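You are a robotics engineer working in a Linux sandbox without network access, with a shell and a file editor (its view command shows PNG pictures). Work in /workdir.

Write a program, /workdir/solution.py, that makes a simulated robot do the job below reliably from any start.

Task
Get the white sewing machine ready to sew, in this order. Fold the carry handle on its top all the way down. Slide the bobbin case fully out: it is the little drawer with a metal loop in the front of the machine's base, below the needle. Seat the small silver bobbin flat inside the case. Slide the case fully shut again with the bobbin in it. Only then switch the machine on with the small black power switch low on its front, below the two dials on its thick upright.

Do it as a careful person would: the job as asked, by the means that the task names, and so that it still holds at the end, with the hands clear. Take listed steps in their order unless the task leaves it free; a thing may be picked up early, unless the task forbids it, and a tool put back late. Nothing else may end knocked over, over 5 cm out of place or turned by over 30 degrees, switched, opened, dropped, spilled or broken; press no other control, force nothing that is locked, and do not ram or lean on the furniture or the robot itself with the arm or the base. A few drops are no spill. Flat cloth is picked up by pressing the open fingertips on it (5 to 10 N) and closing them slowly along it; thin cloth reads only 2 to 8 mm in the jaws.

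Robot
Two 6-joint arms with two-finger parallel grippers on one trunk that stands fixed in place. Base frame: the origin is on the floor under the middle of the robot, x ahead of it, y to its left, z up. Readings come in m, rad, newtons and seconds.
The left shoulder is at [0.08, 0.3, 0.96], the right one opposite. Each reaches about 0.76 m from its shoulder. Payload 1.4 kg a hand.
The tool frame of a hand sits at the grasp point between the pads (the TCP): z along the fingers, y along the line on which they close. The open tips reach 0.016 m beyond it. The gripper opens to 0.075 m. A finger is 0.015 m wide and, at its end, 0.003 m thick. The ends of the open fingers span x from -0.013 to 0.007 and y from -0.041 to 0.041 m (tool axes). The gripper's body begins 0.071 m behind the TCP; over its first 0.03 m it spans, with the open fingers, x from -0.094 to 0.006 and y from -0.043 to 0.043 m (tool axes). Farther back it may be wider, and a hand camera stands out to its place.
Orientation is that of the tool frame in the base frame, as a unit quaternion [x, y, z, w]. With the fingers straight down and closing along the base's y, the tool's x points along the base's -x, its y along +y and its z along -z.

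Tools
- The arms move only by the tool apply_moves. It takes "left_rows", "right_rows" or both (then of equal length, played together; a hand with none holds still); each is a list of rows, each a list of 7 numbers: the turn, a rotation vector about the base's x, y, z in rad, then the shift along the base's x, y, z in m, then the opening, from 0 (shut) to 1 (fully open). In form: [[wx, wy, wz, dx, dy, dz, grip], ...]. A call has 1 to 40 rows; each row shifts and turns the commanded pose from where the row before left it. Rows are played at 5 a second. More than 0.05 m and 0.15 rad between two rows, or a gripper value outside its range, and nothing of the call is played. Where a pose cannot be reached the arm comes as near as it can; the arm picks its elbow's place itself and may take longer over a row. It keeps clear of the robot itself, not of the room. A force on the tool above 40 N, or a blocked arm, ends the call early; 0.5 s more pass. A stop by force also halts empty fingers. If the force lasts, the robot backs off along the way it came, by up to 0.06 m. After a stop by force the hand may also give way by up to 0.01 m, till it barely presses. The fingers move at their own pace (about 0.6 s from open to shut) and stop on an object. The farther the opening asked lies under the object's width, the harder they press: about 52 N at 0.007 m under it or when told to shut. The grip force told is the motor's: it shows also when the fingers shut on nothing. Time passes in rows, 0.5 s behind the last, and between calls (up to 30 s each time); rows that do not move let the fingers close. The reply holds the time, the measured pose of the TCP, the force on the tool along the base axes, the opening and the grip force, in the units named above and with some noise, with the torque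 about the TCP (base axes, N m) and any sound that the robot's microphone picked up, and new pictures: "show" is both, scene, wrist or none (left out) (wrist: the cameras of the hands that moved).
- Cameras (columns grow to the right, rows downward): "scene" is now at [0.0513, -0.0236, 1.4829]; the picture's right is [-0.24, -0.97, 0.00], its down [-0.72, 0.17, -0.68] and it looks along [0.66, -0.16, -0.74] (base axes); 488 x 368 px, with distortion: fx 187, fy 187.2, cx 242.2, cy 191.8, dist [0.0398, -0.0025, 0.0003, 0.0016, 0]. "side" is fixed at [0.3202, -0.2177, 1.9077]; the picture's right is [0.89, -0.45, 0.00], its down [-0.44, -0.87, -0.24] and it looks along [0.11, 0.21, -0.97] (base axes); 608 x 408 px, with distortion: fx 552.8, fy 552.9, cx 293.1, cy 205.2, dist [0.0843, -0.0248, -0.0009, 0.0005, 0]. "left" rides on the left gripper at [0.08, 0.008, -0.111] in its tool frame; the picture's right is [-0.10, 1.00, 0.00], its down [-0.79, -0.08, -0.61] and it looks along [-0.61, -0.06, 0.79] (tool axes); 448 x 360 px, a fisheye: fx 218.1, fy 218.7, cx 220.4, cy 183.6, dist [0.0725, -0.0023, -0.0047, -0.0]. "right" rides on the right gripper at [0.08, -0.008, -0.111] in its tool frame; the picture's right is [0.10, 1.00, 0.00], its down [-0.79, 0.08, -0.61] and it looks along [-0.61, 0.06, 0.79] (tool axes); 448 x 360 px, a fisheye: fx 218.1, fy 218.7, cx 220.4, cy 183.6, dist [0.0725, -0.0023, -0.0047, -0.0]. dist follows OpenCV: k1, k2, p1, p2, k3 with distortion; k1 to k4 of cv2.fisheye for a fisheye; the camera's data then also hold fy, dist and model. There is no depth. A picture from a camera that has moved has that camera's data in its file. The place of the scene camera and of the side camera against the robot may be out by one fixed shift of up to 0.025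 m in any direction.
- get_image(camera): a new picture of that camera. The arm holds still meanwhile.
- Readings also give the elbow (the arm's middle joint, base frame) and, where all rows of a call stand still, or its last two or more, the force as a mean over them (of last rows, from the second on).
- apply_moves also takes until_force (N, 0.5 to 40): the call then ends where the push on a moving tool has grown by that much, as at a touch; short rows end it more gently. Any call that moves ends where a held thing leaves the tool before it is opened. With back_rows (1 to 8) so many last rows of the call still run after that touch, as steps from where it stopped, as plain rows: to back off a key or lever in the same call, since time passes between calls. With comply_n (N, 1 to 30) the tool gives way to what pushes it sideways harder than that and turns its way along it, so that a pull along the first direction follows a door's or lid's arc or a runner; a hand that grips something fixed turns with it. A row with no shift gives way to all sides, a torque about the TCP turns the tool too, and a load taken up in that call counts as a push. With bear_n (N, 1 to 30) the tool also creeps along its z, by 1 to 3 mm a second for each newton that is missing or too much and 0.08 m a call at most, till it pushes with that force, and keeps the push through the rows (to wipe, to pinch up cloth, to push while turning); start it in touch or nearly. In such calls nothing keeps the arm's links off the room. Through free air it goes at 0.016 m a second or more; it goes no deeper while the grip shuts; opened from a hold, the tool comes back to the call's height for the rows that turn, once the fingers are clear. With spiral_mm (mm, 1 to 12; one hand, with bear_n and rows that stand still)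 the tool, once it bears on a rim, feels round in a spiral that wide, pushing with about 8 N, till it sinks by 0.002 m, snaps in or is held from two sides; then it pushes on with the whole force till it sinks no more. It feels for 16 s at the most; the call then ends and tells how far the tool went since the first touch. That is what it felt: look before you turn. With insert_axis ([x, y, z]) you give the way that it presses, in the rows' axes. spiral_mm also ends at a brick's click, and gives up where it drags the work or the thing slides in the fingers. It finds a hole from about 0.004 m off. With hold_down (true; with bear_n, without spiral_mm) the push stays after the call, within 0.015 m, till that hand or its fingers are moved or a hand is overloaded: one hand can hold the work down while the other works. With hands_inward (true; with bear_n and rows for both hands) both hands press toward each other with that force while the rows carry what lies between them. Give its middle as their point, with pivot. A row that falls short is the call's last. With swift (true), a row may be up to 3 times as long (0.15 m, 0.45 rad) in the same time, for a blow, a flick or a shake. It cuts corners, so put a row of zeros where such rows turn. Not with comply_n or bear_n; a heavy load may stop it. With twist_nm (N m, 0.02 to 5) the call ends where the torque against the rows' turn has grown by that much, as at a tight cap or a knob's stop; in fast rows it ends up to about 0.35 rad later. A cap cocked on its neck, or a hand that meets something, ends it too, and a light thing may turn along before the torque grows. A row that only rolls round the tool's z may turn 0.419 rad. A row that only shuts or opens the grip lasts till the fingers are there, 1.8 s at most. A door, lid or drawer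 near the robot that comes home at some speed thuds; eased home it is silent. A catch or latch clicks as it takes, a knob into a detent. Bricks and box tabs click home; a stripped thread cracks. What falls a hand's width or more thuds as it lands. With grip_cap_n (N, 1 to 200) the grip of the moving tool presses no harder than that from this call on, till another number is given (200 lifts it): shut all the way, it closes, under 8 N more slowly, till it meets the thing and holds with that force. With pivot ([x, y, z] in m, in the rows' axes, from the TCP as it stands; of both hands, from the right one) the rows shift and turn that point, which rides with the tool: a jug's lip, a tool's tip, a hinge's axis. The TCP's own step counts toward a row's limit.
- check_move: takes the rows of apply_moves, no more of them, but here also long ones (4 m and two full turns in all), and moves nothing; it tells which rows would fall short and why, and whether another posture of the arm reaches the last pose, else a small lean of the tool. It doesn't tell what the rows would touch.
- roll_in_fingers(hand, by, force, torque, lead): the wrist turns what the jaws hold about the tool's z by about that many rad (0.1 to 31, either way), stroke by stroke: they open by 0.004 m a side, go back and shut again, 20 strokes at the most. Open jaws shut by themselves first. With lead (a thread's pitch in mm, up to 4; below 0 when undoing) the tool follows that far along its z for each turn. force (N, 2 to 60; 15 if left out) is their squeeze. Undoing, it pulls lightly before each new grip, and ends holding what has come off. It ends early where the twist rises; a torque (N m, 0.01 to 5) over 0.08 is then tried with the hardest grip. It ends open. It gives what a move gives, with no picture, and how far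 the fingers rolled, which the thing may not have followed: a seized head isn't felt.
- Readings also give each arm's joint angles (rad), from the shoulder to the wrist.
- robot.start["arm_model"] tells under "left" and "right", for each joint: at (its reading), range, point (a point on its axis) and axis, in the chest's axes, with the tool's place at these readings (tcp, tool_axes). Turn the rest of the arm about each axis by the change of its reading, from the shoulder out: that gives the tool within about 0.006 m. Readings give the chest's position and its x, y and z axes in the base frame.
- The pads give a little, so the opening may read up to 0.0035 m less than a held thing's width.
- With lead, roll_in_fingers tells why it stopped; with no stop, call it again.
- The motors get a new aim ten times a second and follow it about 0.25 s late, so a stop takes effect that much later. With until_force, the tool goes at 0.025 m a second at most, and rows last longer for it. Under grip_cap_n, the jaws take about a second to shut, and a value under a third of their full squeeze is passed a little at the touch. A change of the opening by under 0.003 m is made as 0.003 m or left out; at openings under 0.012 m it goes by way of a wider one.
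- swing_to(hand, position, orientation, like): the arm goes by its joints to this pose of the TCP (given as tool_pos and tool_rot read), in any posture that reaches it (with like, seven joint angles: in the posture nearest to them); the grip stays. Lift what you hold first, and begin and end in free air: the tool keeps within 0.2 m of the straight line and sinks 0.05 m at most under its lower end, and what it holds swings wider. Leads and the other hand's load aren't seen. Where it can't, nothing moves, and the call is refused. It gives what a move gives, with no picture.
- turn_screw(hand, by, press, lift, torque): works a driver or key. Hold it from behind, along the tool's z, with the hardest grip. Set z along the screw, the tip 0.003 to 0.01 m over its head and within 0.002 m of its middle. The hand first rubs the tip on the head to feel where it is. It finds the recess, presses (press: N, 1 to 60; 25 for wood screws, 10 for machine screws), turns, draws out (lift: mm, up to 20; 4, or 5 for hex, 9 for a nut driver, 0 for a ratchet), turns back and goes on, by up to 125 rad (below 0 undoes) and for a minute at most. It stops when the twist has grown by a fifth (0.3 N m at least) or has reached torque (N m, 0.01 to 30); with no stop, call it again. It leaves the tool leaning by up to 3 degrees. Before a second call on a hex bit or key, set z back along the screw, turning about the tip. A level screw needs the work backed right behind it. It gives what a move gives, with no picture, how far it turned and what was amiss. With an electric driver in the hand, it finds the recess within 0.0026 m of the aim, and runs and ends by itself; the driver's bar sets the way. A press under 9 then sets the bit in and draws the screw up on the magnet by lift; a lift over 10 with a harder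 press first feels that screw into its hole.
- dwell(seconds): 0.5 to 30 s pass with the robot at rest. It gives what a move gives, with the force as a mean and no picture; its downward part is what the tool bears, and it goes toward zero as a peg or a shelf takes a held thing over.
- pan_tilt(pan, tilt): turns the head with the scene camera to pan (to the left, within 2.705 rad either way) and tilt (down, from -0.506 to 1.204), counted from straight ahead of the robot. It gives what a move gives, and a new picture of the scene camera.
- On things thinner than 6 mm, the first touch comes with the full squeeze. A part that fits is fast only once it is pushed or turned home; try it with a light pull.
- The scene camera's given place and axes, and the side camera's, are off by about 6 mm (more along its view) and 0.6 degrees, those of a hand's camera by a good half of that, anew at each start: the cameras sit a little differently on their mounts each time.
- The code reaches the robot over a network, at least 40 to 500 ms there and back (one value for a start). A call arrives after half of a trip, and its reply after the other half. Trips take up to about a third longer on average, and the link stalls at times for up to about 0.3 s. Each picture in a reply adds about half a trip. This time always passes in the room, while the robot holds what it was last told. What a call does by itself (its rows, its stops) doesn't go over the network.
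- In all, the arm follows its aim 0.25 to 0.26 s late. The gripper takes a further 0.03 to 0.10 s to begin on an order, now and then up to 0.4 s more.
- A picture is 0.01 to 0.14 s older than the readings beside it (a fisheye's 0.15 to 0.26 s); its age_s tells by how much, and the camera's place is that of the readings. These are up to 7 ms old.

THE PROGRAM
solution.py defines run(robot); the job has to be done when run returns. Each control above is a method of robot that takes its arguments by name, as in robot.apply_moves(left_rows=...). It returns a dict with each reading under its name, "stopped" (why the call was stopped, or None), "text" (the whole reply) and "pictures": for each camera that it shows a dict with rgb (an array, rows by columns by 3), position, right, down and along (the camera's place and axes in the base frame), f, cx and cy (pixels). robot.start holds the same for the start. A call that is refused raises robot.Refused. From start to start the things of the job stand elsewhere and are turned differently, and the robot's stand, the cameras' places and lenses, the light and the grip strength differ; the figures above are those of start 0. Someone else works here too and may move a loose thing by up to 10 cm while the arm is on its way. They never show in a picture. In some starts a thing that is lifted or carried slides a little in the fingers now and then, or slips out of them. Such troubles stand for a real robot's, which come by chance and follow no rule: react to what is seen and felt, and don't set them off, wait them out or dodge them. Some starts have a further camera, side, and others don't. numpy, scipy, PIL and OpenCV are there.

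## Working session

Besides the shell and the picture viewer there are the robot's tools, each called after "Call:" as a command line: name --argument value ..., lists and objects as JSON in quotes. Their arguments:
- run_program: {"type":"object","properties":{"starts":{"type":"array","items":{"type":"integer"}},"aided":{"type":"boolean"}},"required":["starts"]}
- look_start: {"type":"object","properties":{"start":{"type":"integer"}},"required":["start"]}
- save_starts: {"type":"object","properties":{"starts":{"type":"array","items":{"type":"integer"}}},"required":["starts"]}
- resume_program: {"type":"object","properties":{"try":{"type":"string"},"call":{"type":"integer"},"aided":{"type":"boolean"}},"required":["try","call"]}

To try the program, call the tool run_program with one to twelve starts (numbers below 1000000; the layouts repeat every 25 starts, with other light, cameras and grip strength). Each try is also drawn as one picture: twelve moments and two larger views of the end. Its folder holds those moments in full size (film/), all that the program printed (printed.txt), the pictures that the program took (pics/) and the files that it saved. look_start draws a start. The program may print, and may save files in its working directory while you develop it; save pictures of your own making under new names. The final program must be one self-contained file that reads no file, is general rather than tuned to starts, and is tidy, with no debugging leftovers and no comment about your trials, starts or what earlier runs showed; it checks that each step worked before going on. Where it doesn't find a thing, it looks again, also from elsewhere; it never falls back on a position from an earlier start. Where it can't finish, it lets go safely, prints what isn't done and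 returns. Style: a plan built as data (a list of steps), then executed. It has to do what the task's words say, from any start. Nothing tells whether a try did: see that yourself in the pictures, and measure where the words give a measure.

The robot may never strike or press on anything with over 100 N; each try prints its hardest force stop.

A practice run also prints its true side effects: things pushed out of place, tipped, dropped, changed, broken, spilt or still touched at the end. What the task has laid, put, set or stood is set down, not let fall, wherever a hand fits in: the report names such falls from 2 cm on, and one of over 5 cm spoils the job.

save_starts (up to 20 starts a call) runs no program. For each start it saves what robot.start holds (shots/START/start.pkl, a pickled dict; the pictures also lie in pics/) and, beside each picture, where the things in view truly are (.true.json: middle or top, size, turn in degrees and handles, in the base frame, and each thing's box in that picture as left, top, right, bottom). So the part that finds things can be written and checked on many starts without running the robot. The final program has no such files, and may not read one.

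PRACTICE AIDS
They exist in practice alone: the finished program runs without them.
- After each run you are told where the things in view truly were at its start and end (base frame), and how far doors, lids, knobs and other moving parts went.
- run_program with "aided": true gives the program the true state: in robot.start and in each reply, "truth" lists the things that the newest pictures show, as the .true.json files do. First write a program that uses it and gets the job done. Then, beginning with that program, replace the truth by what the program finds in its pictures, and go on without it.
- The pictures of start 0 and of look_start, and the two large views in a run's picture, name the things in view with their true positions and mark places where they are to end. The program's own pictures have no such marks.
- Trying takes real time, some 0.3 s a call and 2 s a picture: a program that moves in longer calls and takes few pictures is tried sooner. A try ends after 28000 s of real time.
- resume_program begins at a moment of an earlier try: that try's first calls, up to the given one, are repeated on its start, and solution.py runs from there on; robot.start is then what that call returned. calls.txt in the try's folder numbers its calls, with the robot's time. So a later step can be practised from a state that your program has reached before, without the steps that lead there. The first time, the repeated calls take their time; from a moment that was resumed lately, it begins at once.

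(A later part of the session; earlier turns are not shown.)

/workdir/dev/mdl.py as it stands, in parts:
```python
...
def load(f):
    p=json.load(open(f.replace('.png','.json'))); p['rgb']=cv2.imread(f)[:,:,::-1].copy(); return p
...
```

```bash
cd /workdir; cat src/10_geometry.py src/20_vision.py
```

```text
import itertools
from typing import NamedTuple

import cv2
import numpy as np
from scipy.spatial.transform import Rotation

X, Y, Z = np.eye(3)


# ---------------------------------------------------------------- geometry

def vec(*values):
    return np.array(values, float)


def unit(v):
    return v / np.maximum(np.linalg.norm(v, axis=-1, keepdims=True), 1e-12)


def dot(a, b):
    return np.sum(a * b, axis=-1)


def turn(rotvec):
    return Rotation.from_rotvec(rotvec).as_matrix()


def turn_between(start, end):
    return Rotation.from_matrix(end @ start.T).as_rotvec()


class Pose(NamedTuple):
    rot: np.ndarray
    pos: np.ndarray

    def __matmul__(self, other):
        return Pose(self.rot @ other.rot, self.rot @ other.pos + self.pos)

    def inverse(self):
        return Pose(self.rot.T, -self.rot.T @ self.pos)

    def apply(self, points):
        return points @ self.rot.T + self.pos

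    def shifted(self, shift):
        return Pose(self.rot, self.pos + shift)

    def nudged(self, twist, about):
        """Turned by twist[:3] about a point, then shifted by twist[3:]."""
        rot = turn(twist[:3])
        return Pose(rot @ self.rot, rot @ (self.pos - about) + about + twist[3:])


def aim(heading, pitch, roll=0.0, lean=0.0):
    """Tool orientation, in degrees: fingers pitched from straight down toward
    the heading, rolled about themselves and leant over about the heading."""
    heading, pitch, roll, lean = np.radians([heading, pitch, roll, lean])
    down = np.diag([-1.0, 1.0, -1.0])
    return turn(heading * Z) @ turn(lean * X) @ turn(-pitch * Y) @ down @ turn(roll * Z)


# ---------------------------------------------------------------- pictures

RED, WARM, BRIGHT, UNTEAL = range(4)


class View:
    """A picture with its lens, its camera's read pose and its colour channels."""

    def __init__(self, picture):
        axes = np.array([picture["right"], picture["down"], picture["along"]]).T
        self.pose = Pose(Rotation.from_matrix(axes).as_matrix(), vec(*picture["position"]))
        self.focal = vec(picture["f"], picture.get("fy", picture["f"]))
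        self.centre = vec(picture["cx"], picture["cy"])
        self.dist = vec(*picture.get("dist", np.zeros(5)))
        self.fisheye = picture.get("model") == "fisheye"
        self.rgb = cv2.GaussianBlur(np.asarray(picture["rgb"], np.float32), (0, 0), 0.7)
        red, green, blue = np.moveaxis(self.rgb, 2, 0)
        grey = self.rgb.mean(2)
        light = cv2.GaussianBlur(grey, (0, 0), 10) + 12
        self.channels = np.stack([red, 0.6 * red - blue, grey, 2 * (red - green)]) / light
        self.free = np.zeros(red.shape, np.uint8)
        self.free[4:-4, 4:-4] = 1
        if self.fisheye:
            rows, cols = np.indices(red.shape)
            self.free[np.hypot(cols - self.centre[0], rows - self.centre[1]) > 1.1 * self.focal[0]] = 0

    def project(self, points):
        """Pixels of points given in the camera's frame."""
        x, y, z = np.moveaxis(points, -1, 0)
        k = self.dist
        if self.fisheye:
            r = np.hypot(x, y) + 1e-12
            angle = np.minimum(np.arctan2(r, z), 1.6)
            scale = angle * np.polyval([k[3], k[2], k[1], k[0], 1], angle ** 2) / r
            flat = np.stack([x * scale, y * scale], -1)
        else:
            a, b = np.clip([x / np.maximum(z, 1e-3), y / np.maximum(z, 1e-3)], -2, 2)
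            r2 = a * a + b * b
            scale = np.polyval([k[4], k[1], k[0], 1], r2)
            flat = np.stack([a * scale + 2 * k[2] * a * b + k[3] * (r2 + 2 * a * a),
                             b * scale + 2 * k[3] * a * b + k[2] * (r2 + 2 * b * b)], -1)
        return flat * self.focal + self.centre

    def rays(self, pixels):
        """Unit directions of pixels in the camera's frame."""
        flat = ((np.asarray(pixels, float) - self.centre) / self.focal).reshape(-1, 1, 2)
        undistort = cv2.fisheye.undistortPoints if self.fisheye else cv2.undistortPoints
        flat = undistort(flat, np.eye(3), self.dist).reshape(-1, 2)
        return unit(np.c_[flat, np.ones(len(flat))])

    def sample(self, channel, pixels):
        """Bilinear samples; channel broadcasts against the pixels."""
        _, height, width = self.channels.shape
        x = np.clip(pixels[..., 0], 0, width - 1.001)
        y = np.clip(pixels[..., 1], 0, height - 1.001)
        col, row = x.astype(int), y.astype(int)
        x, y = x - col, y - row
        flat, at = self.channels.ravel(), (channel * height + row) * width + col
        return ((flat[at] * (1 - x) + flat[at + 1] * x) * (1 - y)
                + (flat[at + width] * (1 - x) + flat[at + width + 1] * x) * y)

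    def shows(self, pixels):
        height, width = self.free.shape
        col = np.clip(np.rint(pixels[..., 0]), 0, width - 1).astype(int)
        row = np.clip(np.rint(pixels[..., 1]), 0, height - 1).astype(int)
        return self.free[row, col] > 0

    def cover(self, points, margin=2):
        """Leave the hull of these camera-frame points out of all fits."""
        hull = cv2.convexHull(np.rint(self.project(points)).astype(np.int32))
        cv2.fillConvexPoly(self.free, hull, 0)
        cv2.polylines(self.free, [hull], True, 0, 2 * margin + 1)


# ---------------------------------------------------------------- edge models
# A model is a table of edge samples. Across each, one colour channel rises
# toward "out". A mark lies on a surface with the normal "face"; a contour
# (face zero) is a rounded corner that shows only where it bounds the solid.

EDGE = np.dtype([("at", float, 3), ("along", float, 3), ("out", float, 3), ("face", float, 3),
                 ("round", float), ("length", float), ("channel", int), ("weight", float)])


def edge(at, along, out, channel, face=0.0, rounding=0.0, weight=1.0):
    table = np.zeros(len(at), EDGE)
    table["at"], table["along"], table["out"], table["face"] = at, unit(along), unit(out), face
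    table["length"] = np.linalg.norm(along, axis=-1)
    table["round"], table["channel"], table["weight"] = rounding, channel, weight
    return table


def line(start, end, out, channel, step=0.008, **options):
    count = max(2, round(np.linalg.norm(end - start) / step))
    share = (np.arange(count)[:, None] + 0.5) / count
    return edge(start + share * (end - start), (end - start) / count, out, channel, **options)


def spokes(axis, count):
    first = unit(np.cross(axis, X if abs(axis[0]) < 0.9 else Y))
    angles = np.linspace(0, 2 * np.pi, count, endpoint=False)[:, None]
    return np.cos(angles) * first + np.sin(angles) * np.cross(axis, first)


def disc(centre, axis, radius, thickness, channel, count=16):
    """Contour of a short cylinder whose face lies at centre."""
    out = spokes(axis, count)
    along = np.cross(axis, out) * 2 * np.pi * radius / count
    return np.concatenate([edge(centre - depth * axis + radius * out, along, out + side * axis, channel)
                           for depth, side in ((0, 1), (thickness, -1))])


def box(low, high, rounding, channel, **options):
    """Contour of a box with rounded edges."""
    bounds = np.array([low + rounding, high - rounding])
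    parts = []
    for axis, first, second in itertools.product(range(3), (0, 1), (0, 1)):
        across = [(axis + 1) % 3, (axis + 2) % 3]
        ends, out = bounds.copy(), np.zeros(3)
        ends[:, across] = bounds[(first, second), across]
        out[across] = 2 * first - 1, 2 * second - 1
        parts.append(line(*ends, out, channel, rounding=rounding, **options))
    return np.concatenate(parts)


def box_span(origin, directions, solids):
    """Where each ray enters each of the solids; inf where it misses."""
    slope = 1 / np.where(np.abs(directions) < 1e-9, 1e-9, directions)
    cuts = (solids[None] - origin) * slope[:, None, None]
    enter, leave = cuts.min(2).max(2), cuts.max(2).min(2)
    return np.where((enter < leave) & (leave > 0), enter, np.inf)


class Model(NamedTuple):
    edges: np.ndarray
    solids: np.ndarray = np.zeros((0, 2, 3))


class Fit(NamedTuple):
    camera: Pose
    support: float
    share: float
    spread: np.ndarray


def visible_edges(view, model, camera):
    """The samples that show from this camera pose: table, points, pixels, normals."""
    edges = model.edges
    sight = unit(edges["at"] - camera.pos)
    side = unit(np.cross(edges["along"], sight))
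    side *= np.sign(dot(side, edges["out"]))[:, None]
    is_mark = edges["face"].any(1)
    keep = np.where(is_mark, dot(edges["face"], sight) < -0.12, dot(side, edges["out"]) > 0.705)
    edges, side, is_mark = edges[keep], side[keep], is_mark[keep]
    points = edges["at"] + edges["round"][:, None] * side
    to_camera = camera.inverse()
    pixels = view.project(to_camera.apply(points))
    keep = view.shows(pixels)
    if len(model.solids):
        way = points + 0.001 * side - camera.pos
        entry = box_span(camera.pos, way, model.solids).min(1)
        keep &= np.where(is_mark | (edges["channel"] != WARM), entry > 0.995, np.isinf(entry))
    edges, points, pixels, side = edges[keep], points[keep], pixels[keep], side[keep]
    tangent = (view.project(to_camera.apply(points + 1e-4 * edges["along"])) - pixels) / 1e-4
    edges["weight"] *= np.minimum(np.linalg.norm(tangent, axis=1) * edges["length"] / 4, 1.5)
    normal = unit(tangent)[:, ::-1] * (1, -1)
    outward = view.project(to_camera.apply(points + 1e-4 * side)) - pixels
    return edges, points, pixels, normal * np.sign(dot(normal, outward))[:, None]


def match_edges(view, edges, pixels, normal, reach):
    """Offset along each normal to the nearby edge, and how clear that edge is."""
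    step = 0.5 if reach < 5 else 1.0
    half = round(1 / step)
    offsets = np.arange(-reach - 1, reach + 1 + step / 2, step)
    across = pixels[:, None] + offsets[:, None] * normal[:, None]
    tangent = (normal[:, ::-1] * (1, -1))[:, None]
    channel = edges["channel"][:, None]
    profile = sum(view.sample(channel, across + s * tangent) for s in (-1.0, 1.0)) / 2
    rise = profile[:, 2 * half:] - profile[:, :-2 * half]
    free = view.shows(across)
    before, here, after = rise[:, :-2], rise[:, 1:-1], rise[:, 2:]
    offsets = offsets[half + 1:-half - 1]
    peak = (here >= before) & (here > after) & (free[:, 2 * half:] & free[:, :-2 * half])[:, 1:-1]
    clear = np.clip((here - 0.03) / 0.12, 0, 1) * peak
    best = np.argmax(clear * (1 + here) * np.exp(-(offsets / reach) ** 2), 1)
    pick = np.arange(len(edges)), best
    bend = np.minimum(before[pick] - 2 * here[pick] + after[pick], -1e-6)
    fraction = np.clip((before[pick] - after[pick]) / (2 * bend), -0.5, 0.5)
    return offsets[best] + step * fraction, clear[pick]


def fit_camera(view, model, guess, leeway, about, reaches=(12, 8, 6, 4, 3, 3, 2.5), start=None):
    """The camera pose in the model's frame that lays the model on the picture.

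    leeway holds how far the guess may be off: turns about the point `about`
    (rad) and shifts (m), along the model's axes."""
    leeway = np.asarray(leeway, float)
    twist = np.zeros(6) if start is None else np.array(start, float)
    for reach in reaches:
        camera = guess.nudged(twist, about)
        edges, points, pixels, normal = visible_edges(view, model, camera)
        if len(edges) < 6:
            return Fit(guess, 0.0, 0.0, np.diag(leeway ** 2))
        offset, clear = match_edges(view, edges, pixels, normal, reach)
        slopes = np.stack([
            dot(view.project(guess.nudged(twist + d, about).inverse().apply(points)) - pixels, normal)
            for d in 1e-5 * np.eye(6)], 1) / 1e-5
        change = np.zeros(6)
        for scale in (0.6 * reach, 0.35 * reach, 0.25 * reach):
            miss = offset - slopes @ change
            weight = edges["weight"] * clear / (1 + (miss / scale) ** 2) / max(scale, 1) ** 2
            normal_matrix = slopes.T @ (weight[:, None] * slopes) + np.diag(leeway ** -2)
            change = np.linalg.solve(normal_matrix, slopes.T @ (weight * offset) - twist / leeway ** 2)
        twist += change
    agree = edges["weight"] * clear * np.exp(-(miss / 1.2) ** 2)
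    return Fit(guess.nudged(twist, about), agree.sum(), agree.sum() / edges["weight"].sum(),
               np.linalg.inv(normal_matrix))
```

```bash
cd /workdir; cat src/25_things.py src/30_hand.py; cat dev/dbg.py
```

```text
# ---------------------------------------------------------------- the things
# Shapes of the machine in its own frame: the origin is on the table under its
# middle, x runs from the needle toward the upright, y to its back, z up.

BODY = [(vec(-0.200, -0.085, 0.001), vec(0.200, 0.085, 0.070), 0.004),   # base
        (vec(0.070, -0.064, 0.066), vec(0.200, 0.064, 0.279), 0.016),    # upright
        (vec(-0.185, -0.050, 0.194), vec(0.090, 0.050, 0.292), 0.018),   # arm
        (vec(-0.185, -0.050, 0.150), vec(-0.090, 0.050, 0.215), 0.013)]  # head
BODY_SOLIDS = np.array([[low + 0.3 * r, high - 0.3 * r] for low, high, r in BODY])
DIALS = [(vec(0.135, -0.0845, 0.150), 0.011), (vec(0.135, -0.085, 0.225), 0.017),
         (vec(-0.060, -0.069, 0.250), 0.0103)]
START_KEY = vec(-0.150, -0.0545, 0.185)
STRIPE = (0.0113, 0.0167)

CASE_X = -0.135
CASE_TRAVEL = 0.052
CASE_FRONT = (vec(CASE_X - 0.023, -0.0894, 0.030), vec(CASE_X + 0.023, -0.0864, 0.054))
LOOP = vec(CASE_X, -0.1096, 0.043)

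FULL_OPENING = 0.075


def body_edges():
    parts = [box(low, high, rounding, WARM, step=0.008, weight=0.5) for low, high, rounding in BODY]
    for z, out in zip(STRIPE, (-Z, Z)):
        parts.append(line(vec(-0.192, -0.085, z), vec(0.192, -0.085, z), out, RED, 0.006, face=-Y))
        parts.append(line(vec(-0.200, -0.078, z), vec(-0.200, 0.078, z), out, RED, 0.006, face=-X))
    parts += [disc(centre, -Y, radius, 0.005, BRIGHT) for centre, radius in DIALS]
    parts.append(disc(START_KEY, -Y, 0.011, 0.003, RED))
    return np.concatenate(parts)


def case_edges(out):
    return box(*(corner - out * Y for corner in CASE_FRONT), 0.0, UNTEAL, step=0.003)


BODY_EDGES = body_edges()


def machine_model(case_out=None):
    """The machine, with its bobbin case where that is known."""
    if case_out is None:
        return Model(BODY_EDGES, BODY_SOLIDS)
    return Model(np.concatenate([BODY_EDGES, case_edges(case_out)]), BODY_SOLIDS)


# A finger as its camera sees it, in the tool frame: (x, z) of the pad's far
# edge and (thickness, z) of the flank that faces the camera.
PAD_EDGE = [(0.004, 0.0154), (-0.003, 0.0155), (-0.0063, 0.0143), (-0.011, 0.0088),
            (-0.0182, 0.0006), (-0.0256, -0.0112)]
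FLANK = [(0.0028, 0.012), (0.0046, 0.002), (0.0065, -0.009), (0.0077, -0.0135),
         (0.0135, -0.027), (0.0197, -0.042)]
FINGER_HULLS = [
    [(0.006, 0, 0.016), (-0.006, 0, 0.016), (0.006, 0.003, 0.016), (0.006, 0.008, -0.014),
     (0.006, 0, -0.014), (-0.028, 0, -0.014), (-0.028, 0.008, -0.014)],
    [(0.006, 0.008, -0.014), (0.006, 0, -0.014), (-0.028, 0, -0.014), (0.008, 0.025, -0.055),
     (0.008, 0, -0.055), (-0.07, 0, -0.075), (0.008, 0.022, -0.075), (0.008, 0, -0.075)]]
PALM = np.array(list(itertools.product((0.008, -0.09), (-0.045, 0, 0.045), (-0.068, -0.12, -0.2))))


def finger_model(opening):
    parts = []
    for side in (-1, 1):
        pad = [vec(x, side * opening / 2, z) for x, z in PAD_EDGE]
        flank = [vec(0.006, side * (opening / 2 + thickness), z) for thickness, z in FLANK]
        for corners, out in ((pad, -side * Y), (flank, side * Y)):
            parts += [line(a, b, out, RED, 0.003, face=X) for a, b in zip(corners, corners[1:])]
        tip = [vec(0.005, side * (opening / 2 + y), 0.0159) for y in (0.0008, 0.0022)]
        parts.append(line(*tip, Z, RED, face=X, weight=6))
    return Model(np.concatenate(parts))


def hand_hulls(opening):
    """Convex pieces of the gripper in the tool frame."""
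    return [PALM] + [(np.array(hull) + opening / 2 * Y) * (1, side, 1)
                     for hull in FINGER_HULLS for side in (-1, 1)]


# ---------------------------------------------------------------- the robot

class Failed(Exception):
    """A step could not be done."""


def spread_starts(turns, shifts):
    """Twists from which to start a fit: none, and both ways along each axis."""
    steps = np.diag([turns] * 3 + [shifts] * 3)
    steps = steps[steps.any(1)]
    return np.concatenate([np.zeros((1, 6)), steps, -steps])


def best_fit(fits):
    return max(fits, key=lambda fit: fit.support)


class Hand:
    """One arm. Poses are those of the TCP in the machine's frame, as its camera
    has shown them to be; the readings only carry them from look to look."""

    def __init__(self, cell, name):
        self.cell, self.robot, self.name = cell, cell.robot, name
        self.command = self.reading()
        self.grip = min(self.opening() / FULL_OPENING, 1.0)
        self.mount = self.reading().inverse() @ View(self.robot.start["pictures"][name]).pose
        self.turn_error, self.shift_error = np.eye(3), np.zeros(3)

    def reading(self):
        state = self.cell.state
        return Pose(Rotation.from_quat(state[self.name + "_tool_rot"]).as_matrix(),
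                    vec(*state[self.name + "_tool_pos"]))

    def opening(self):
        return self.cell.state[self.name + "_width"]

    def force(self):
        return self.cell.machine.rot.T @ vec(*self.cell.state[self.name + "_contact_force"])

    def true_pose(self, reading):
        read = self.cell.machine.inverse() @ reading
        return Pose(self.turn_error @ read.rot, read.pos + self.shift_error)

    def read_pose(self, pose):
        return self.cell.machine @ Pose(self.turn_error.T @ pose.rot, pose.pos - self.shift_error)

    def pose(self):
        return self.true_pose(self.reading())

    def aimed(self):
        return self.true_pose(self.command)

    # -- moving

    def rows(self, poses, speed):
        rows, last = [], self.command
        for pose in map(self.read_pose, poses):
            step = np.r_[turn_between(last.rot, pose.rot), pose.pos - last.pos]
            count = int(max(1, np.ceil(np.linalg.norm(step[3:]) * 5 / speed),
                            np.ceil(np.linalg.norm(step[:3]) / 0.12)))
            rows += [step / count] * count
            last = pose
        return rows

    def play(self, rows, **options):
        """Plays the rows; returns why they were stopped, or None."""
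        for first in range(0, len(rows), 40):
            part = np.array(rows[first:first + 40])
            listed = [[*map(float, row), float(self.grip)] for row in part]
            self.cell.state = self.robot.apply_moves(**{self.name + "_rows": listed}, **options)
            if self.cell.state["stopped"]:
                self.command = self.reading()
                return self.cell.state["stopped"]
            for row in part:
                self.command = Pose(turn(row[:3]) @ self.command.rot, self.command.pos + row[3:])
        return None

    def move(self, *poses, speed=0.15, rest=0, **options):
        return self.play(self.rows(poses, speed) + [np.zeros(6)] * rest, **options)

    def shift(self, shift, **options):
        return self.move(self.aimed().shifted(shift), **options)

    def set_opening(self, width, **options):
        self.grip = float(np.clip(width / FULL_OPENING, 0, 1))
        return self.play([np.zeros(6)] * 2, **options)

    # -- looking

    def picture(self):
        return View(self.robot.get_image(camera=self.name)["pictures"][self.name])

    def fit_mount(self):
        """Finds how the camera sits on the hand, from the open fingers' outline."""
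        view, model = self.picture(), finger_model(self.opening())
        fit = best_fit(fit_camera(view, model, self.mount, [0.004] * 3 + [0.003] * 3, self.mount.pos, start=start)
                       for start in spread_starts(0, 0.004))
        if fit.share > 0.6:
            self.mount = fit.camera
        return fit

    def look(self, case_out=None, leeway=(0.02, 0.004)):
        """Takes a picture and corrects the hand's pose by the machine in it."""
        view = self.picture()
        for hull in hand_hulls(self.opening()):
            view.cover(self.mount.inverse().apply(hull))
        tool, model = self.pose(), machine_model(case_out)
        fit = best_fit(fit_camera(view, model, tool @ self.mount, np.repeat(leeway, 3), tool.pos, start=start)
                       for start in spread_starts(*leeway))
        if fit.share > 0.5 and fit.support > 25:
            seen, read = fit.camera @ self.mount.inverse(), self.cell.machine.inverse() @ self.reading()
            self.turn_error, self.shift_error = seen.rot @ read.rot.T, seen.pos - read.pos
        return view, fit


class Cell:
    def __init__(self, robot):
        self.robot, self.state = robot, robot.start
        self.machine = None
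        self.left, self.right = Hand(self, "left"), Hand(self, "right")


import pickle
np.set_printoptions(precision=4,suppress=True,linewidth=170)
LOG=[]
class Rec:
    def __init__(s,r): s.r=r; s.start=r.start; s.Refused=r.Refused; LOG.append(('start',r.start))
    def __getattr__(s,n):
        f=getattr(s.r,n)
        def g(**k):
            r=f(**k); LOG.append(((n,k),r)); return r
        return g
def truth(name=None):
    for _,r in LOG[::-1]:
        T={t['name']:t for t in r.get('truth',[])}
        if name in T: return T[name]
def aided_cell(robot):
    c=Cell(Rec(robot)); m=truth('sewing machine'); c.machine=Pose(turn(np.radians(m['yaw'])*Z),vec(*m['centre'][:2],0.77)); return c
def show(h,tag='',target=None):
    p=h.pose(); a=h.aimed() if target is None else target
    print(f"{tag:10s}{h.name[0]} t{h.cell.state['time_s']} at",(p.pos*1000).round(1),'miss',((p.pos-a.pos)*1000).round(1),np.degrees(turn_between(a.rot,p.rot)).round(1),'F',h.force().round(1),'w',h.opening(),(h.cell.state['stopped'] or '')[:70])
def lk(h,*a,**k):
    p=h.pose(); v,f=h.look(*a,**k); q=h.pose()
    print(f'   look {len(LOG)} {f.share:.2f} {f.support:.0f} d',((q.pos-p.pos)*1000).round(1),np.degrees(turn_between(p.rot,q.rot)).round(1),'now',(q.pos*1000).round(1),'case',truth('bobbin case') and truth('bobbin case')['now']); return v,f
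def save(): pickle.dump(LOG,open('log.pkl','wb'))
```

```bash
cd /workdir; cat dev/x1.py dev/x2.py dev/kin.py dev/mdl.py dev/rl.py dev/j1.py dev/mos.py dev/z.py; ls runs runs/006_start3 runs/006_start3/film; cat shots/0/pics/*scene.true.json | head -150
```

```text
def run(robot):
    c=aided_cell(robot); L,R=c.left,c.right
    try:
        print(L.fit_mount().share)
        R.move(Pose(aim(90,40),vec(-0.08,-0.30,0.14))); print(R.fit_mount().share); lk(R,0.0,(0.05,0.008))
        rot=aim(0,22,lean=15)
        L.move(Pose(aim(0,15),vec(-0.3,-0.1,0.13)),Pose(rot,vec(-0.2,-0.14,0.1))); lk(L,0.0,(0.05,0.008))
        L.set_opening(0.02)
        for tgt in (Pose(rot,LOOP+vec(-0.005,-0.005,0.04)),Pose(rot,LOOP+vec(-0.002,-0.006,0.025))):
            L.move(tgt); show(L,'go',tgt); lk(L,0.0)
            for i in range(4):
                p=L.pose(); L.move(L.aimed().nudged(np.r_[turn_between(p.rot,tgt.rot),tgt.pos-p.pos],L.aimed().pos)); show(L,'corr',tgt); lk(L,0.0)
        tgt=Pose(rot,LOOP-rot@vec(0,0,0.005))
        L.shift(tgt.pos-L.pose().pos,speed=0.03); show(L,'down',tgt); lk(L,0.0)
        L.shift(tgt.pos-L.pose().pos,speed=0.03); show(L,'down',tgt); lk(L,0.0)
        L.set_opening(0); show(L,'shut'); lk(L); R.picture()
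        for i in range(7):
            L.shift(-0.01*Y,speed=0.03,rest=2); show(L,'pull'); lk(L)
        L.move(L.pose(),speed=0.03,rest=2); show(L,'relax')
        L.set_opening(0.02); show(L,'open'); L.shift(-0.035*rot[:,2]); lk(L)
        L.set_opening(0.04)
        for p,o in [([-0.15,-0.115,0.085],aim(10,20)),([-0.135,-0.12,0.09],aim(0,0,lean=15)),([-0.2,-0.12,0.12],aim(0,10))]:
            L.move(Pose(o,vec(*p))); lk(L)
        L.move(Pose(aim(0,15),vec(-0.33,-0.1,0.13)))
        for p,o in [([-0.135,-0.17,0.09],(90,10)),([-0.135,-0.135,0.08],(90,30)),([-0.135,-0.2,0.13],(90,0)),([-0.1,-0.19,0.1],(115,20))]:
            R.move(Pose(aim(*o),vec(*p))); lk(R)
    finally: save()
def jac(h):
    m=h.robot.start['arm_model'][h.name]; q=h.cell.state[h.name+'_joint angles']; T=Pose(np.eye(3),np.zeros(3)); cols=[]
    for at,pt,ax,a in zip(m['at'],m['point'],m['axis'],q):
        pt,ax=vec(*pt),vec(*ax)
        if not ax.any(): continue
        cols.append((T.rot@ax,T.apply(pt))); T=T@Pose(np.eye(3),np.zeros(3)).nudged(np.r_[ax*(a-at),0,0,0],pt)
    tcp=T.apply(vec(*m['tcp']))
    return np.array([np.r_[a,np.cross(a,tcp-p)] for a,p in cols]).T
def run(robot):
    c=aided_cell(robot); L,R=c.left,c.right
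    try:
        L.move(Pose(aim(0,15),vec(-0.3,-0.1,0.13)),Pose(aim(0,22,lean=10),vec(-0.17,-0.15,0.09)))
        for i in range(3): L.play([np.zeros(6)])
        J=jac(L); print(J)
        for sg,n in((1,8),(-1,14),(1,7)):
            for i in range(n): L.play([J@(sg*0.005*vec(1,1,-1,1,1,1))])
            for i in range(2): L.play([np.zeros(6)])
        for amp in(0.03,0.015):
          for sg in(1,-1):
            L.play([J@(sg*amp*vec(1,1,-1,1,1,1))])
            for i in range(2): L.play([np.zeros(6)])
    finally: save()
import numpy as np, pickle
from scipy.spatial.transform import Rotation as Rot
from scipy.optimize import least_squares
ST=pickle.load(open('/workdir/shots/0/start.pkl','rb'))
class Arm:
    def __init__(s,hand,start=ST):
        m=start['arm_model'][hand]; s.idx=[0,1,3,4,5,6]
        s.at=np.array(m['at'])[s.idx]; s.rng=np.array(m['range'])[s.idx]
        s.pt=np.array(m['point'])[s.idx]+[0,0,0.96]; ax=np.array(m['axis'])[s.idx]; s.ax=ax/np.linalg.norm(ax,axis=1)[:,None]
        s.tcp=np.array(m['tcp'])+[0,0,0.96]; s.R=Rot.from_matrix(np.array(m['tool_axes']).T).as_matrix()
    def fk(s,q,all=False):
        R=np.eye(3);t=np.zeros(3);P=[];A=[];Ts=[]
        for i in range(6):
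            P.append(R@s.pt[i]+t);A.append(R@s.ax[i])
            Ri=Rot.from_rotvec(s.ax[i]*(q[i]-s.at[i])).as_matrix()
            t=t+R@(s.pt[i]-Ri@s.pt[i]);R=R@Ri;Ts.append((R,t))
        if all: return R@s.tcp+t,R@s.R,np.array(P),np.array(A),Ts
        return R@s.tcp+t,R@s.R
    def ik(s,p,R,q0=None):
        q=(s.at if q0 is None else q0).copy()
        for it in range(80):
            pp,RR,P,A,_=s.fk(q,True)
            e=np.r_[p-pp,0.3*Rot.from_matrix(R@RR.T).as_rotvec()]
            if np.linalg.norm(e)<1e-5: break
            J=np.r_[np.cross(A,pp-P).T,0.3*A.T]
            d=J.T@np.linalg.solve(J@J.T+1e-4*np.eye(6),e)
            d*=min(1,0.4/np.abs(d).max())
            q=np.clip(q+d,s.rng[:,0],s.rng[:,1])
        return q,np.linalg.norm(e),np.minimum(q-s.rng[:,0],s.rng[:,1]-q).min()
def rz(a): return Rot.from_euler('z',a,degrees=True).as_matrix()
def tool(head,pitch,roll=0):
    "heading (deg from +x), pitch from straight down toward heading, roll about tool z"
    return rz(head)@Rot.from_euler('y',-pitch,degrees=True).as_matrix()@np.diag([-1.,1,-1])@rz(roll)
def mach(s): return rz(-45),np.array([0.58+s*.7071,-0.028-s*.7071,0.77])
if __name__=='__main__':
    np.set_printoptions(precision=2,suppress=True)
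    for name,hand,p,o in [('look','right',[-0.05,-0.25,0.2],(90,45)),('look','right',[-0.135,-0.2,0.12],(90,30)),('loop','right',[-0.135,-0.1,0.045],(90,40)),('loop out','right',[-0.135,-0.16,0.045],(90,40)),
        ('place','left',[-0.135,-0.11,0.05],(0,30)),('place','left',[-0.135,-0.11,0.05],(20,30)),('pick','left',[-0.445,-0.06,0.015],(0,30)),('pick','left',[-0.345,-0.06,0.015],(0,30)),('pick','right',[-0.445,-0.06,0.015],(90,30)),
        ('handle','right',[0,0.03,0.335],(80,55)),('handle','right',[0,0.03,0.335],(80,40)),('handle','left',[0,0.03,0.335],(10,55)),('handle','left',[0,-0.03,0.31],(10,55)),('sw','right',[0.155,-0.08,0.095],(60,75)),('sw','right',[0.155,-0.08,0.095],(60,75,90)),('sw','right',[0.155,-0.08,0.095],(60,75,-90))]:
        a=Arm(hand);print(name,hand,p,o)
        for s in (-.1,0,.1):
            R,t=mach(s);q,e,m=a.ik(R@np.array(p)+t,R@tool(*o));print('    ',s,q,'err %.3f margin %.2f'%(e,m))
import sys,glob,json,pickle
for f in sorted(glob.glob('/workdir/src/[12]*.py')): exec(compile(open(f).read(),f,'exec'))
sys.path.insert(0,'/workdir/dev')
from mos import mosaic
np.set_printoptions(precision=4,suppress=True,linewidth=170)
def load(f):
    p=json.load(open(f.replace('.png','.json'))); p['rgb']=cv2.imread(f)[:,:,::-1].copy(); return p
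def true_machine(start):
    s={14:.1,16:-.1,17:.05,19:.05,21:.1,23:.1,24:.1}.get(start%25,0)
    return Pose(turn(-np.pi/4*Z),vec(0.58+s*.70711,-0.028-s*.70711,0.77))
def overlay(view,model,camera,sc=2,crop=None,raw=None):
    im=(255*(np.clip(view.rgb if raw is None else raw,0,255)[:,:,::-1]/255.)**0.75).astype(np.uint8)
    im[view.free==0]=(im[view.free==0]*0.6+np.array([60,0,0])).astype(np.uint8)
    im=cv2.resize(im,None,fx=sc,fy=sc,interpolation=cv2.INTER_CUBIC)
    e,P,px,n=visible_edges(view,model,camera)
    if len(e):
        off,cl=match_edges(view,e,px,n,2.5)
        for p,o,c in zip(px,off,cl):
            cv2.circle(im,tuple(np.rint(((p+.5)*sc-.5)*8).astype(int)),10,(0,255,0) if c>0.3 and abs(o)<1 else (0,255,255) if c>0.3 else (0,0,255),-1,cv2.LINE_AA,3)
    if crop is not None: im=im[int(crop[1]*sc):int(crop[3]*sc),int(crop[0]*sc):int(crop[2]*sc)]
    return im
from par import *
def runlog(run):
    run=glob.glob(f'/workdir/runs/{run}_*')[0] if len(run)<=4 else run; return pickle.load(open(run+'/log.pkl','rb')),int(run.split('start')[1])
def tr(r,name):
    for t in r.get('truth') or []:
        if t['name']==name: return t
def views(run,cams=('left','right')):
    L,st=runlog(run); M=true_machine(st); out=[]; case=0
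    for cam in cams:
        S=[];last=None
        for i,(tag,r) in enumerate(L):
            if 'left_tool_pos' in r: last=r
            if tr(r,'bobbin case'): case=tr(r,'bobbin case')['now']
            if cam in r['pictures']:
                T=Pose(Rotation.from_quat(last[cam+'_tool_rot']).as_matrix(),vec(*last[cam+'_tool_pos']))
                S.append(dict(start=st,cam=cam,pic=r['pictures'][cam],tool=T,w=last[cam+'_width'],k=i+1,case=case,reply=r,q=last[cam+'_joint angles']))
        mount=calib(S[:3]); tw=None
        for s in S:
            v=View(s['pic'])
            for h in hand_hulls(s['w']): v.cover(mount.inverse().apply(h))
            T=M.inverse()@s['tool']; g=T@mount; m=machine_model(s['case'])
            starts=[np.zeros(6)]+[np.r_[k*.05*a,0,0,0] for a in np.eye(3) for k in(-1,1)]+([tw] if tw is not None else [])
            f=max([fit_camera(v,m,g,[.06]*3+[.006]*3,T.pos,start=w) for w in starts],key=lambda f:f.support)
            s.update(view=v,guess=g,camera=f.camera,about=T.pos,T=T,mount=mount,arg=(s['case'],),share=f.share,support=f.support,fit=f)
            if f.share>0.5 or tw is None: tw=np.r_[turn_between(g.rot,f.camera.rot),(f.camera@mount.inverse()).pos-T.pos]
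            out.append(s)
    return out
def draw(I,polys,centre,half=60,size=600,gamma=0.7,label=True):
    v=I['view']; cam=I['camera']; c=v.project(cam.inverse().apply(np.array(centre,float))); x0,y0=np.rint(c-half).astype(int); sc=size/(2*half)
    im=cv2.copyMakeBorder(I['pic']['rgb'][:,:,::-1],400,400,400,400,0)[y0+400:y0+400+2*half,x0+400:x0+400+2*half]
    im=cv2.resize((255*(im/255.)**gamma).astype(np.uint8),(size,size),interpolation=cv2.INTER_CUBIC)
    for P,col in polys:
        px=(v.project(cam.inverse().apply(np.array(P,float)))-(x0,y0)+.5)*sc-.5
        cv2.polylines(im,[np.rint(px*8).astype(np.int32)],False,col,1,cv2.LINE_AA,3)
    if label: cv2.putText(im,f"{I['start']} {I['cam']} {I['k']}",(5,18),0,.55,(0,255,255),1)
    return im
from mdl import *
import kin
def trace(run,hand):
    run=glob.glob(f'/workdir/runs/{run}_*')[0]; L=pickle.load(open(run+'/log.pkl','rb')); st=L[0][1]; a=kin.Arm(hand,st)
    rd=lambda r:Pose(Rotation.from_quat(r[hand+'_tool_rot']).as_matrix(),vec(*r[hand+'_tool_pos']))
    cmd=rd(st); qp=np.array(st[hand+'_joint angles'])[a.idx]; out=[]
    for i,(tag,r) in enumerate(L[1:]):
        if tag[0]=='apply_moves' and hand+'_rows' in tag[1]:
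            for row in tag[1][hand+'_rows']: cmd=Pose(turn(row[:3])@cmd.rot,cmd.pos+row[3:6])
            T=rd(r)
            if r['stopped']: cmd=T
            q=np.array(r[hand+'_joint angles'])[a.idx]; p,R,P,A,_=a.fk(q,True); J=np.r_[A.T,np.cross(A,p-P).T]
            lag=np.linalg.solve(J,np.r_[turn_between(T.rot,cmd.rot),cmd.pos-T.pos])
            out.append(dict(i=i+1,n=len(tag[1][hand+'_rows']),q=q,dq=q-qp,lag=lag,fk=p-T.pos,J=J,stop=r['stopped'],F=r[hand+'_contact_force'])); qp=q
    return out
if __name__=='__main__':
    np.set_printoptions(formatter={'float':lambda x:f'{x:6.0f}'})
    for o in trace(sys.argv[1],sys.argv[2]): print('%3d %2d'%(o['i'],o['n']),'dq',o['dq']*1000,'lag',o['lag']*1000,'fk',o['fk']*1000,'S' if o['stop'] else '')
import cv2, sys, numpy as np, os
def mosaic(ims,cols,out,labels=None):
    H=max(i.shape[0] for i in ims);W=max(i.shape[1] for i in ims)
    rows=(len(ims)+cols-1)//cols
    o=np.zeros((rows*H,cols*W,3),np.uint8)
    for k,i in enumerate(ims):
        i=i.copy()
        if labels: cv2.putText(i,str(labels[k]),(5,18),0,0.55,(0,255,255),1)
        o[k//cols*H:k//cols*H+i.shape[0],k%cols*W:k%cols*W+i.shape[1]]=i
    cv2.imwrite(out,o)
if __name__=='__main__':
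    out,cols,sc=sys.argv[1],int(sys.argv[2]),float(sys.argv[3]); fs=sys.argv[4:]
    mosaic([cv2.resize(cv2.imread(f),None,fx=sc,fy=sc,interpolation=cv2.INTER_CUBIC) for f in fs],cols,out,[os.path.basename(f) for f in fs])
import cv2,sys,numpy as np
sys.path.insert(0,'/workdir/dev')
from mos import mosaic
# z.py out cols size file:x,y,half ...
out,cols,size=sys.argv[1],int(sys.argv[2]),int(sys.argv[3]);ims=[];lab=[]
for a in sys.argv[4:]:
    f,c=a.split(':');x,y,h=map(int,c.split(','));im=cv2.imread(f)
    im=cv2.copyMakeBorder(im,h,h,h,h,0)[y:y+2*h,x:x+2*h]
    im=(255*(im/255.)**0.7).astype(np.uint8)
    ims.append(cv2.resize(im,(size,size),interpolation=cv2.INTER_CUBIC));lab.append(f.split('/')[-1]+' '+c)
mosaic(ims,cols,out,lab)
runs:
003_start0
004_start1
005_start2
006_start3

runs/006_start3:
calls.txt
film
film.png
log.pkl
pics
printed.txt
solution.py

runs/006_start3/film:
00_0s.png
01_6s.png
02_6s.png
03_11s.png
04_17s.png
05_22s.png
06_22s.png
07_28s.png
08_34s.png
09_39s.png
10_39s.png
11_43s.png
{"time_s": 0.0, "things": [{"name": "sewing machine carry handle", "centre": [0.583, -0.018, 1.095], "handles": [[0.587, -0.021, 1.105]], "moves": "turns", "axis": [0.71, -0.71, 0.0], "pivot": [0.587, -0.021, 1.064], "now": 0.0, "shut_open": [0.0, 85.0], "box": [186, 139, 215, 171]}, {"name": "bobbin case", "centre": [0.436, 0.019, 0.806], "handles": [[0.407, -0.01, 0.813]], "moves": "slides", "axis": [-0.71, -0.71, 0.0], "now": 0.0, "shut_open": [0.0, 0.052], "box": [205, 231, 218, 244]}, {"name": "bobbin", "centre": [0.282, 0.194, 0.776], "size": [0.021, 0.02, 0.012], "yaw": -61.0, "tilt": 0, "foot_top_z": [0.77, 0.782], "box": [157, 289, 166, 297]}, {"name": "sewing machine bobbin case", "top": [0.445, 0.028, 0.803], "size": [0.036, 0.054], "yaw": -45.0}, {"name":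 "sewing machine power", "centre": [0.639, -0.188, 0.865], "handles": [[0.638, -0.19, 0.865]], "moves": "slides", "axis": [0.71, -0.71, 0.0], "now": 0.0, "shut_open": [0.0, 0.01]}, {"name": "sewing machine length dial", "centre": [0.621, -0.178, 0.92], "handles": [[0.618, -0.181, 0.92]], "moves": "turns", "axis": [0.71, 0.71, 0.0], "pivot": [0.629, -0.17, 0.92], "now": 100.0, "shut_open": [0.0, 150.0], "box": [241, 172, 247, 177]}, {"name": "presser foot lever", "centre": [0.504, 0.053, 0.898], "handles": [[0.535, 0.025, 0.909]], "moves": "slides", "axis": [0.0, 0.0, -1.0], "now": 0.0, "shut_open": [0.0, 0.012]}, {"name": "sewing machine start key", "centre": [0.437, 0.041, 0.955], "handles": [[0.435, 0.039, 0.955]], "moves": "slides", "axis": [0.71, 0.71, 0.0], "now": -0.0, "shut_open": [0.0, 0.003], "box": [192, 211, 198, 217]}, {"name": "sewing machine stitch dial", "centre": [0.62, -0.179, 0.995], "handles": [[0.618, -0.181, 0.995]], "moves": "turns", "axis": [0.71, 0.71, 0.0], "pivot": [0.629, -0.17, 0.995], "now": 0.0, "shut_open": [0.0, 110.0], "box": [241, 157, 248, 165]}, {"name": "sewing machine reverse key", "centre": [0.462, 0.016, 0.955], "handles": [[0.46, 0.014, 0.955]], "moves": "slides", "axis": [0.71, 0.71, 0.0], "now": -0.0, "shut_open": [0.0, 0.003]}, {"name": "sewing machine tension dial", "centre": [0.493, -0.03, 1.02], "handles": [[0.491, -0.032, 1.02]], "moves": "turns", "axis": [0.71, 0.71, 0.0], "pivot": [0.502, -0.021, 1.02], "now": 50.0, "shut_open": [0.0, 100.0], "box": [207, 182, 214, 189]}, {"name": "sewing machine", "centre": [0.58, -0.028, 0.916], "size": [0.4, 0.17, 0.293], "yaw": -45.0, "tilt": 0, "foot_top_z": [0.77, 1.063], "box": [156, 133, 253, 255]}, {"name": "sewing machine plug", "centre": [0.749, -0.296, 0.88], "size": [0.036, 0.04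, 0.043], "yaw": -135.0, "tilt": 90, "foot_top_z": [0.86, 0.9], "box": [256, 156, 264, 167]}, {"name": "sewing machine handwheel", "centre": [0.733, -0.181, 0.995], "handles": [[0.736, -0.184, 0.995]], "moves": "turns", "axis": [0.71, -0.71, 0.0], "pivot": [0.721, -0.17, 0.995], "now": 0.0, "shut_open": [0.0, 360.0]}, {"name": "sewing machine cord", "centre": [0.76, -0.232, 0.789], "corners": [[0.734, -0.287, 0.796], [0.791, -0.245, 0.777], [0.791, -0.196, 0.779], [0.737, -0.151, 0.796]], "top_z": 0.85, "box": [248, 167, 260, 177]}, {"name": "thread spool", "centre": [0.682, -0.081, 1.09], "size": [0.029, 0.028, 0.055], "yaw": 135.0, "tilt": 0, "foot_top_z": [1.063, 1.118], "box": [211, 125, 220, 143]}]}
```

View /workdir/start0/pics/000_scene.png

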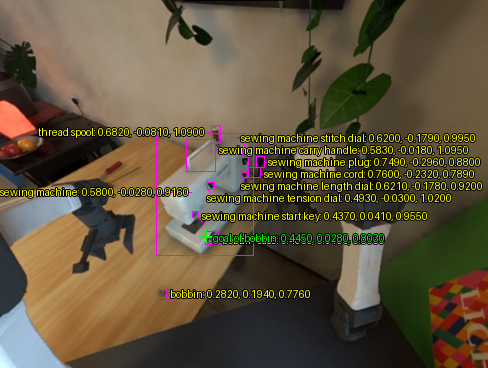

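View /workdir/runs/006_start3/film.png

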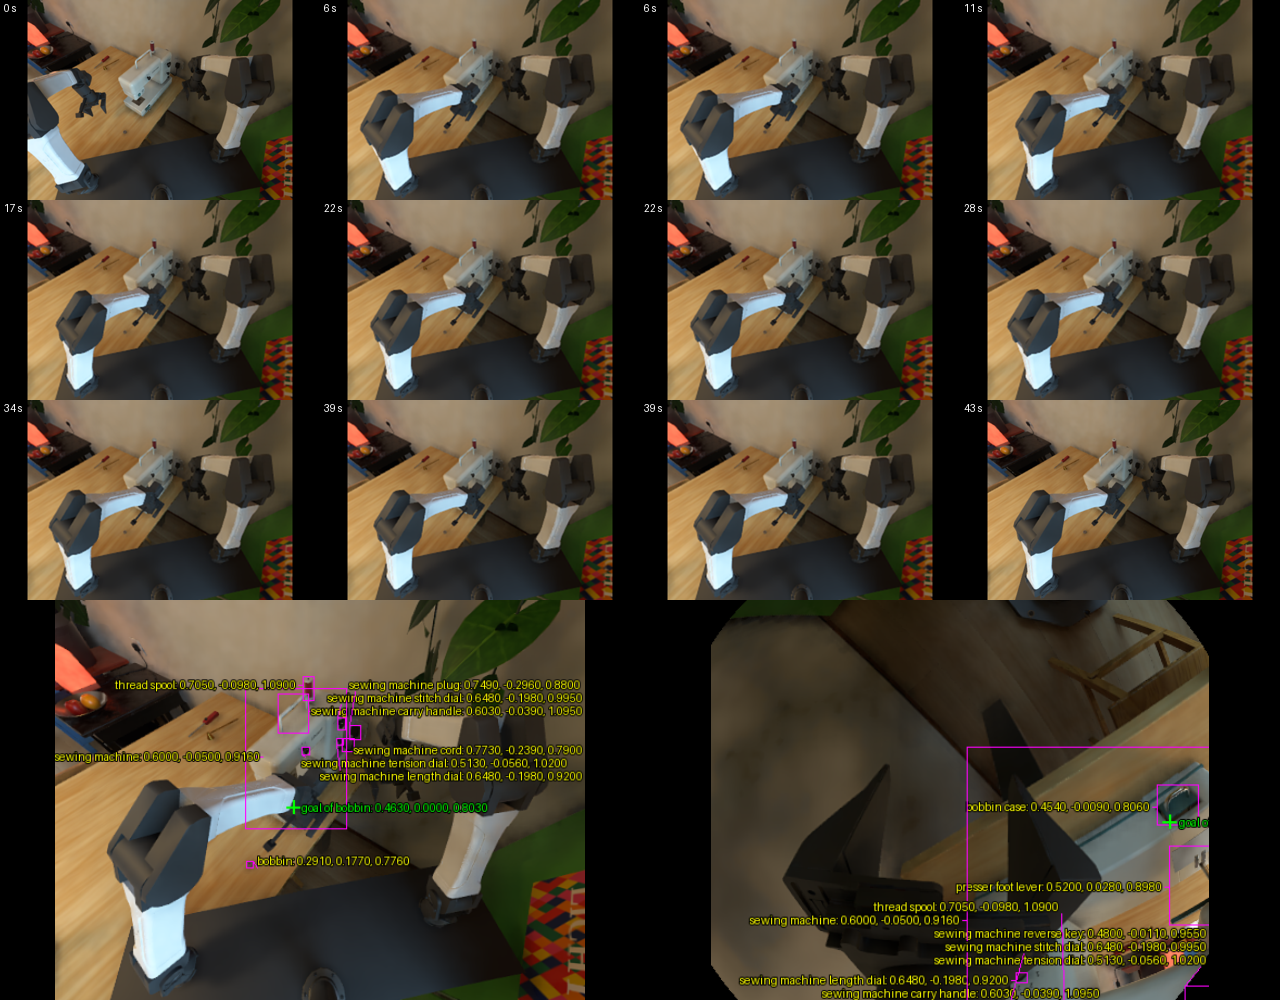

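```bash
cd /workdir; python3 -c "
import pickle,pprint
s=pickle.load(open('shots/0/start.pkl','rb'))
pprint.pprint(s['arm_model']['left']); print(s.keys())
"; cat runs/006_start3/printed.txt | tail -30
```

```text
{'at': [0.00541, 0.46565, 0.0, 1.62612, 1.0472, 1.57935, -0.00419],
 'axis': [[0.0, 0.0, -1.0],
          [0.0054, 1.0, 0.0],
          [0.0, 0.0, 0.0],
          [0.0054, 1.0, 0.0],
          [0.0054, 1.0, 0.0],
          [1.0, -0.0054, 0.0026],
          [-0.0027, -0.0085, 1.0]],
 'point': [[0.06, 0.3, -0.0409],
           [0.08, 0.2999, 0.0],
           [0.08, 0.2999, 0.0],
           [0.1985, 0.2992, 0.2359],
           [0.4409, 0.2979, 0.166],
           [0.4806, 0.2977, 0.0921],
           [0.4412, 0.2982, 0.0567]],
 'range': [[-2.58309, 3.01942],
           [-1.53589, 2.05949],
           [0.0, 0.0],
           [0.03491, 3.05433],
           [-1.53589, 1.53589],
           [0.03491, 3.10669],
           [-2.05949, 2.05949]],
 'slides': [False, False, False, False, False, False, False],
 'tcp': [0.3975, 0.2998, -0.0744],
 'tool_axes': [[-1.0, 0.0097, -0.0026],
               [0.0096, 0.9999, 0.0085],
               [0.0027, 0.0085, -1.0]]}
dict_keys(['stopped', 'text', 'time_s', 'left_tool_pos', 'left_tool_rot', 'left_contact_force', 'left_moment', 'left_width', 'left_finger_force', 'left_joint angles', 'left_elbow', 'right_tool_pos', 'right_tool_rot', 'right_contact_force', 'right_moment', 'right_width', 'right_finger_force', 'right_joint angles', 'right_elbow', 'chest position', 'chest axes', 'head pan, tilt', 'pictures', 'arm_model'])
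[[ 0.      0.7682  0.7682  0.7682  0.6289 -0.3236]
 [ 0.      0.6403  0.6403  0.6403 -0.7546 -0.0347]
 [-1.      0.      0.     -0.      0.1875  0.9455]
 [-0.2638 -0.0573 -0.2085 -0.1534  0.1194 -0.0272]
 [-0.2714  0.0687  0.2502  0.1841  0.1092 -0.0328]
 [-0.     -0.3564 -0.2384 -0.0013  0.0389 -0.0105]]
```

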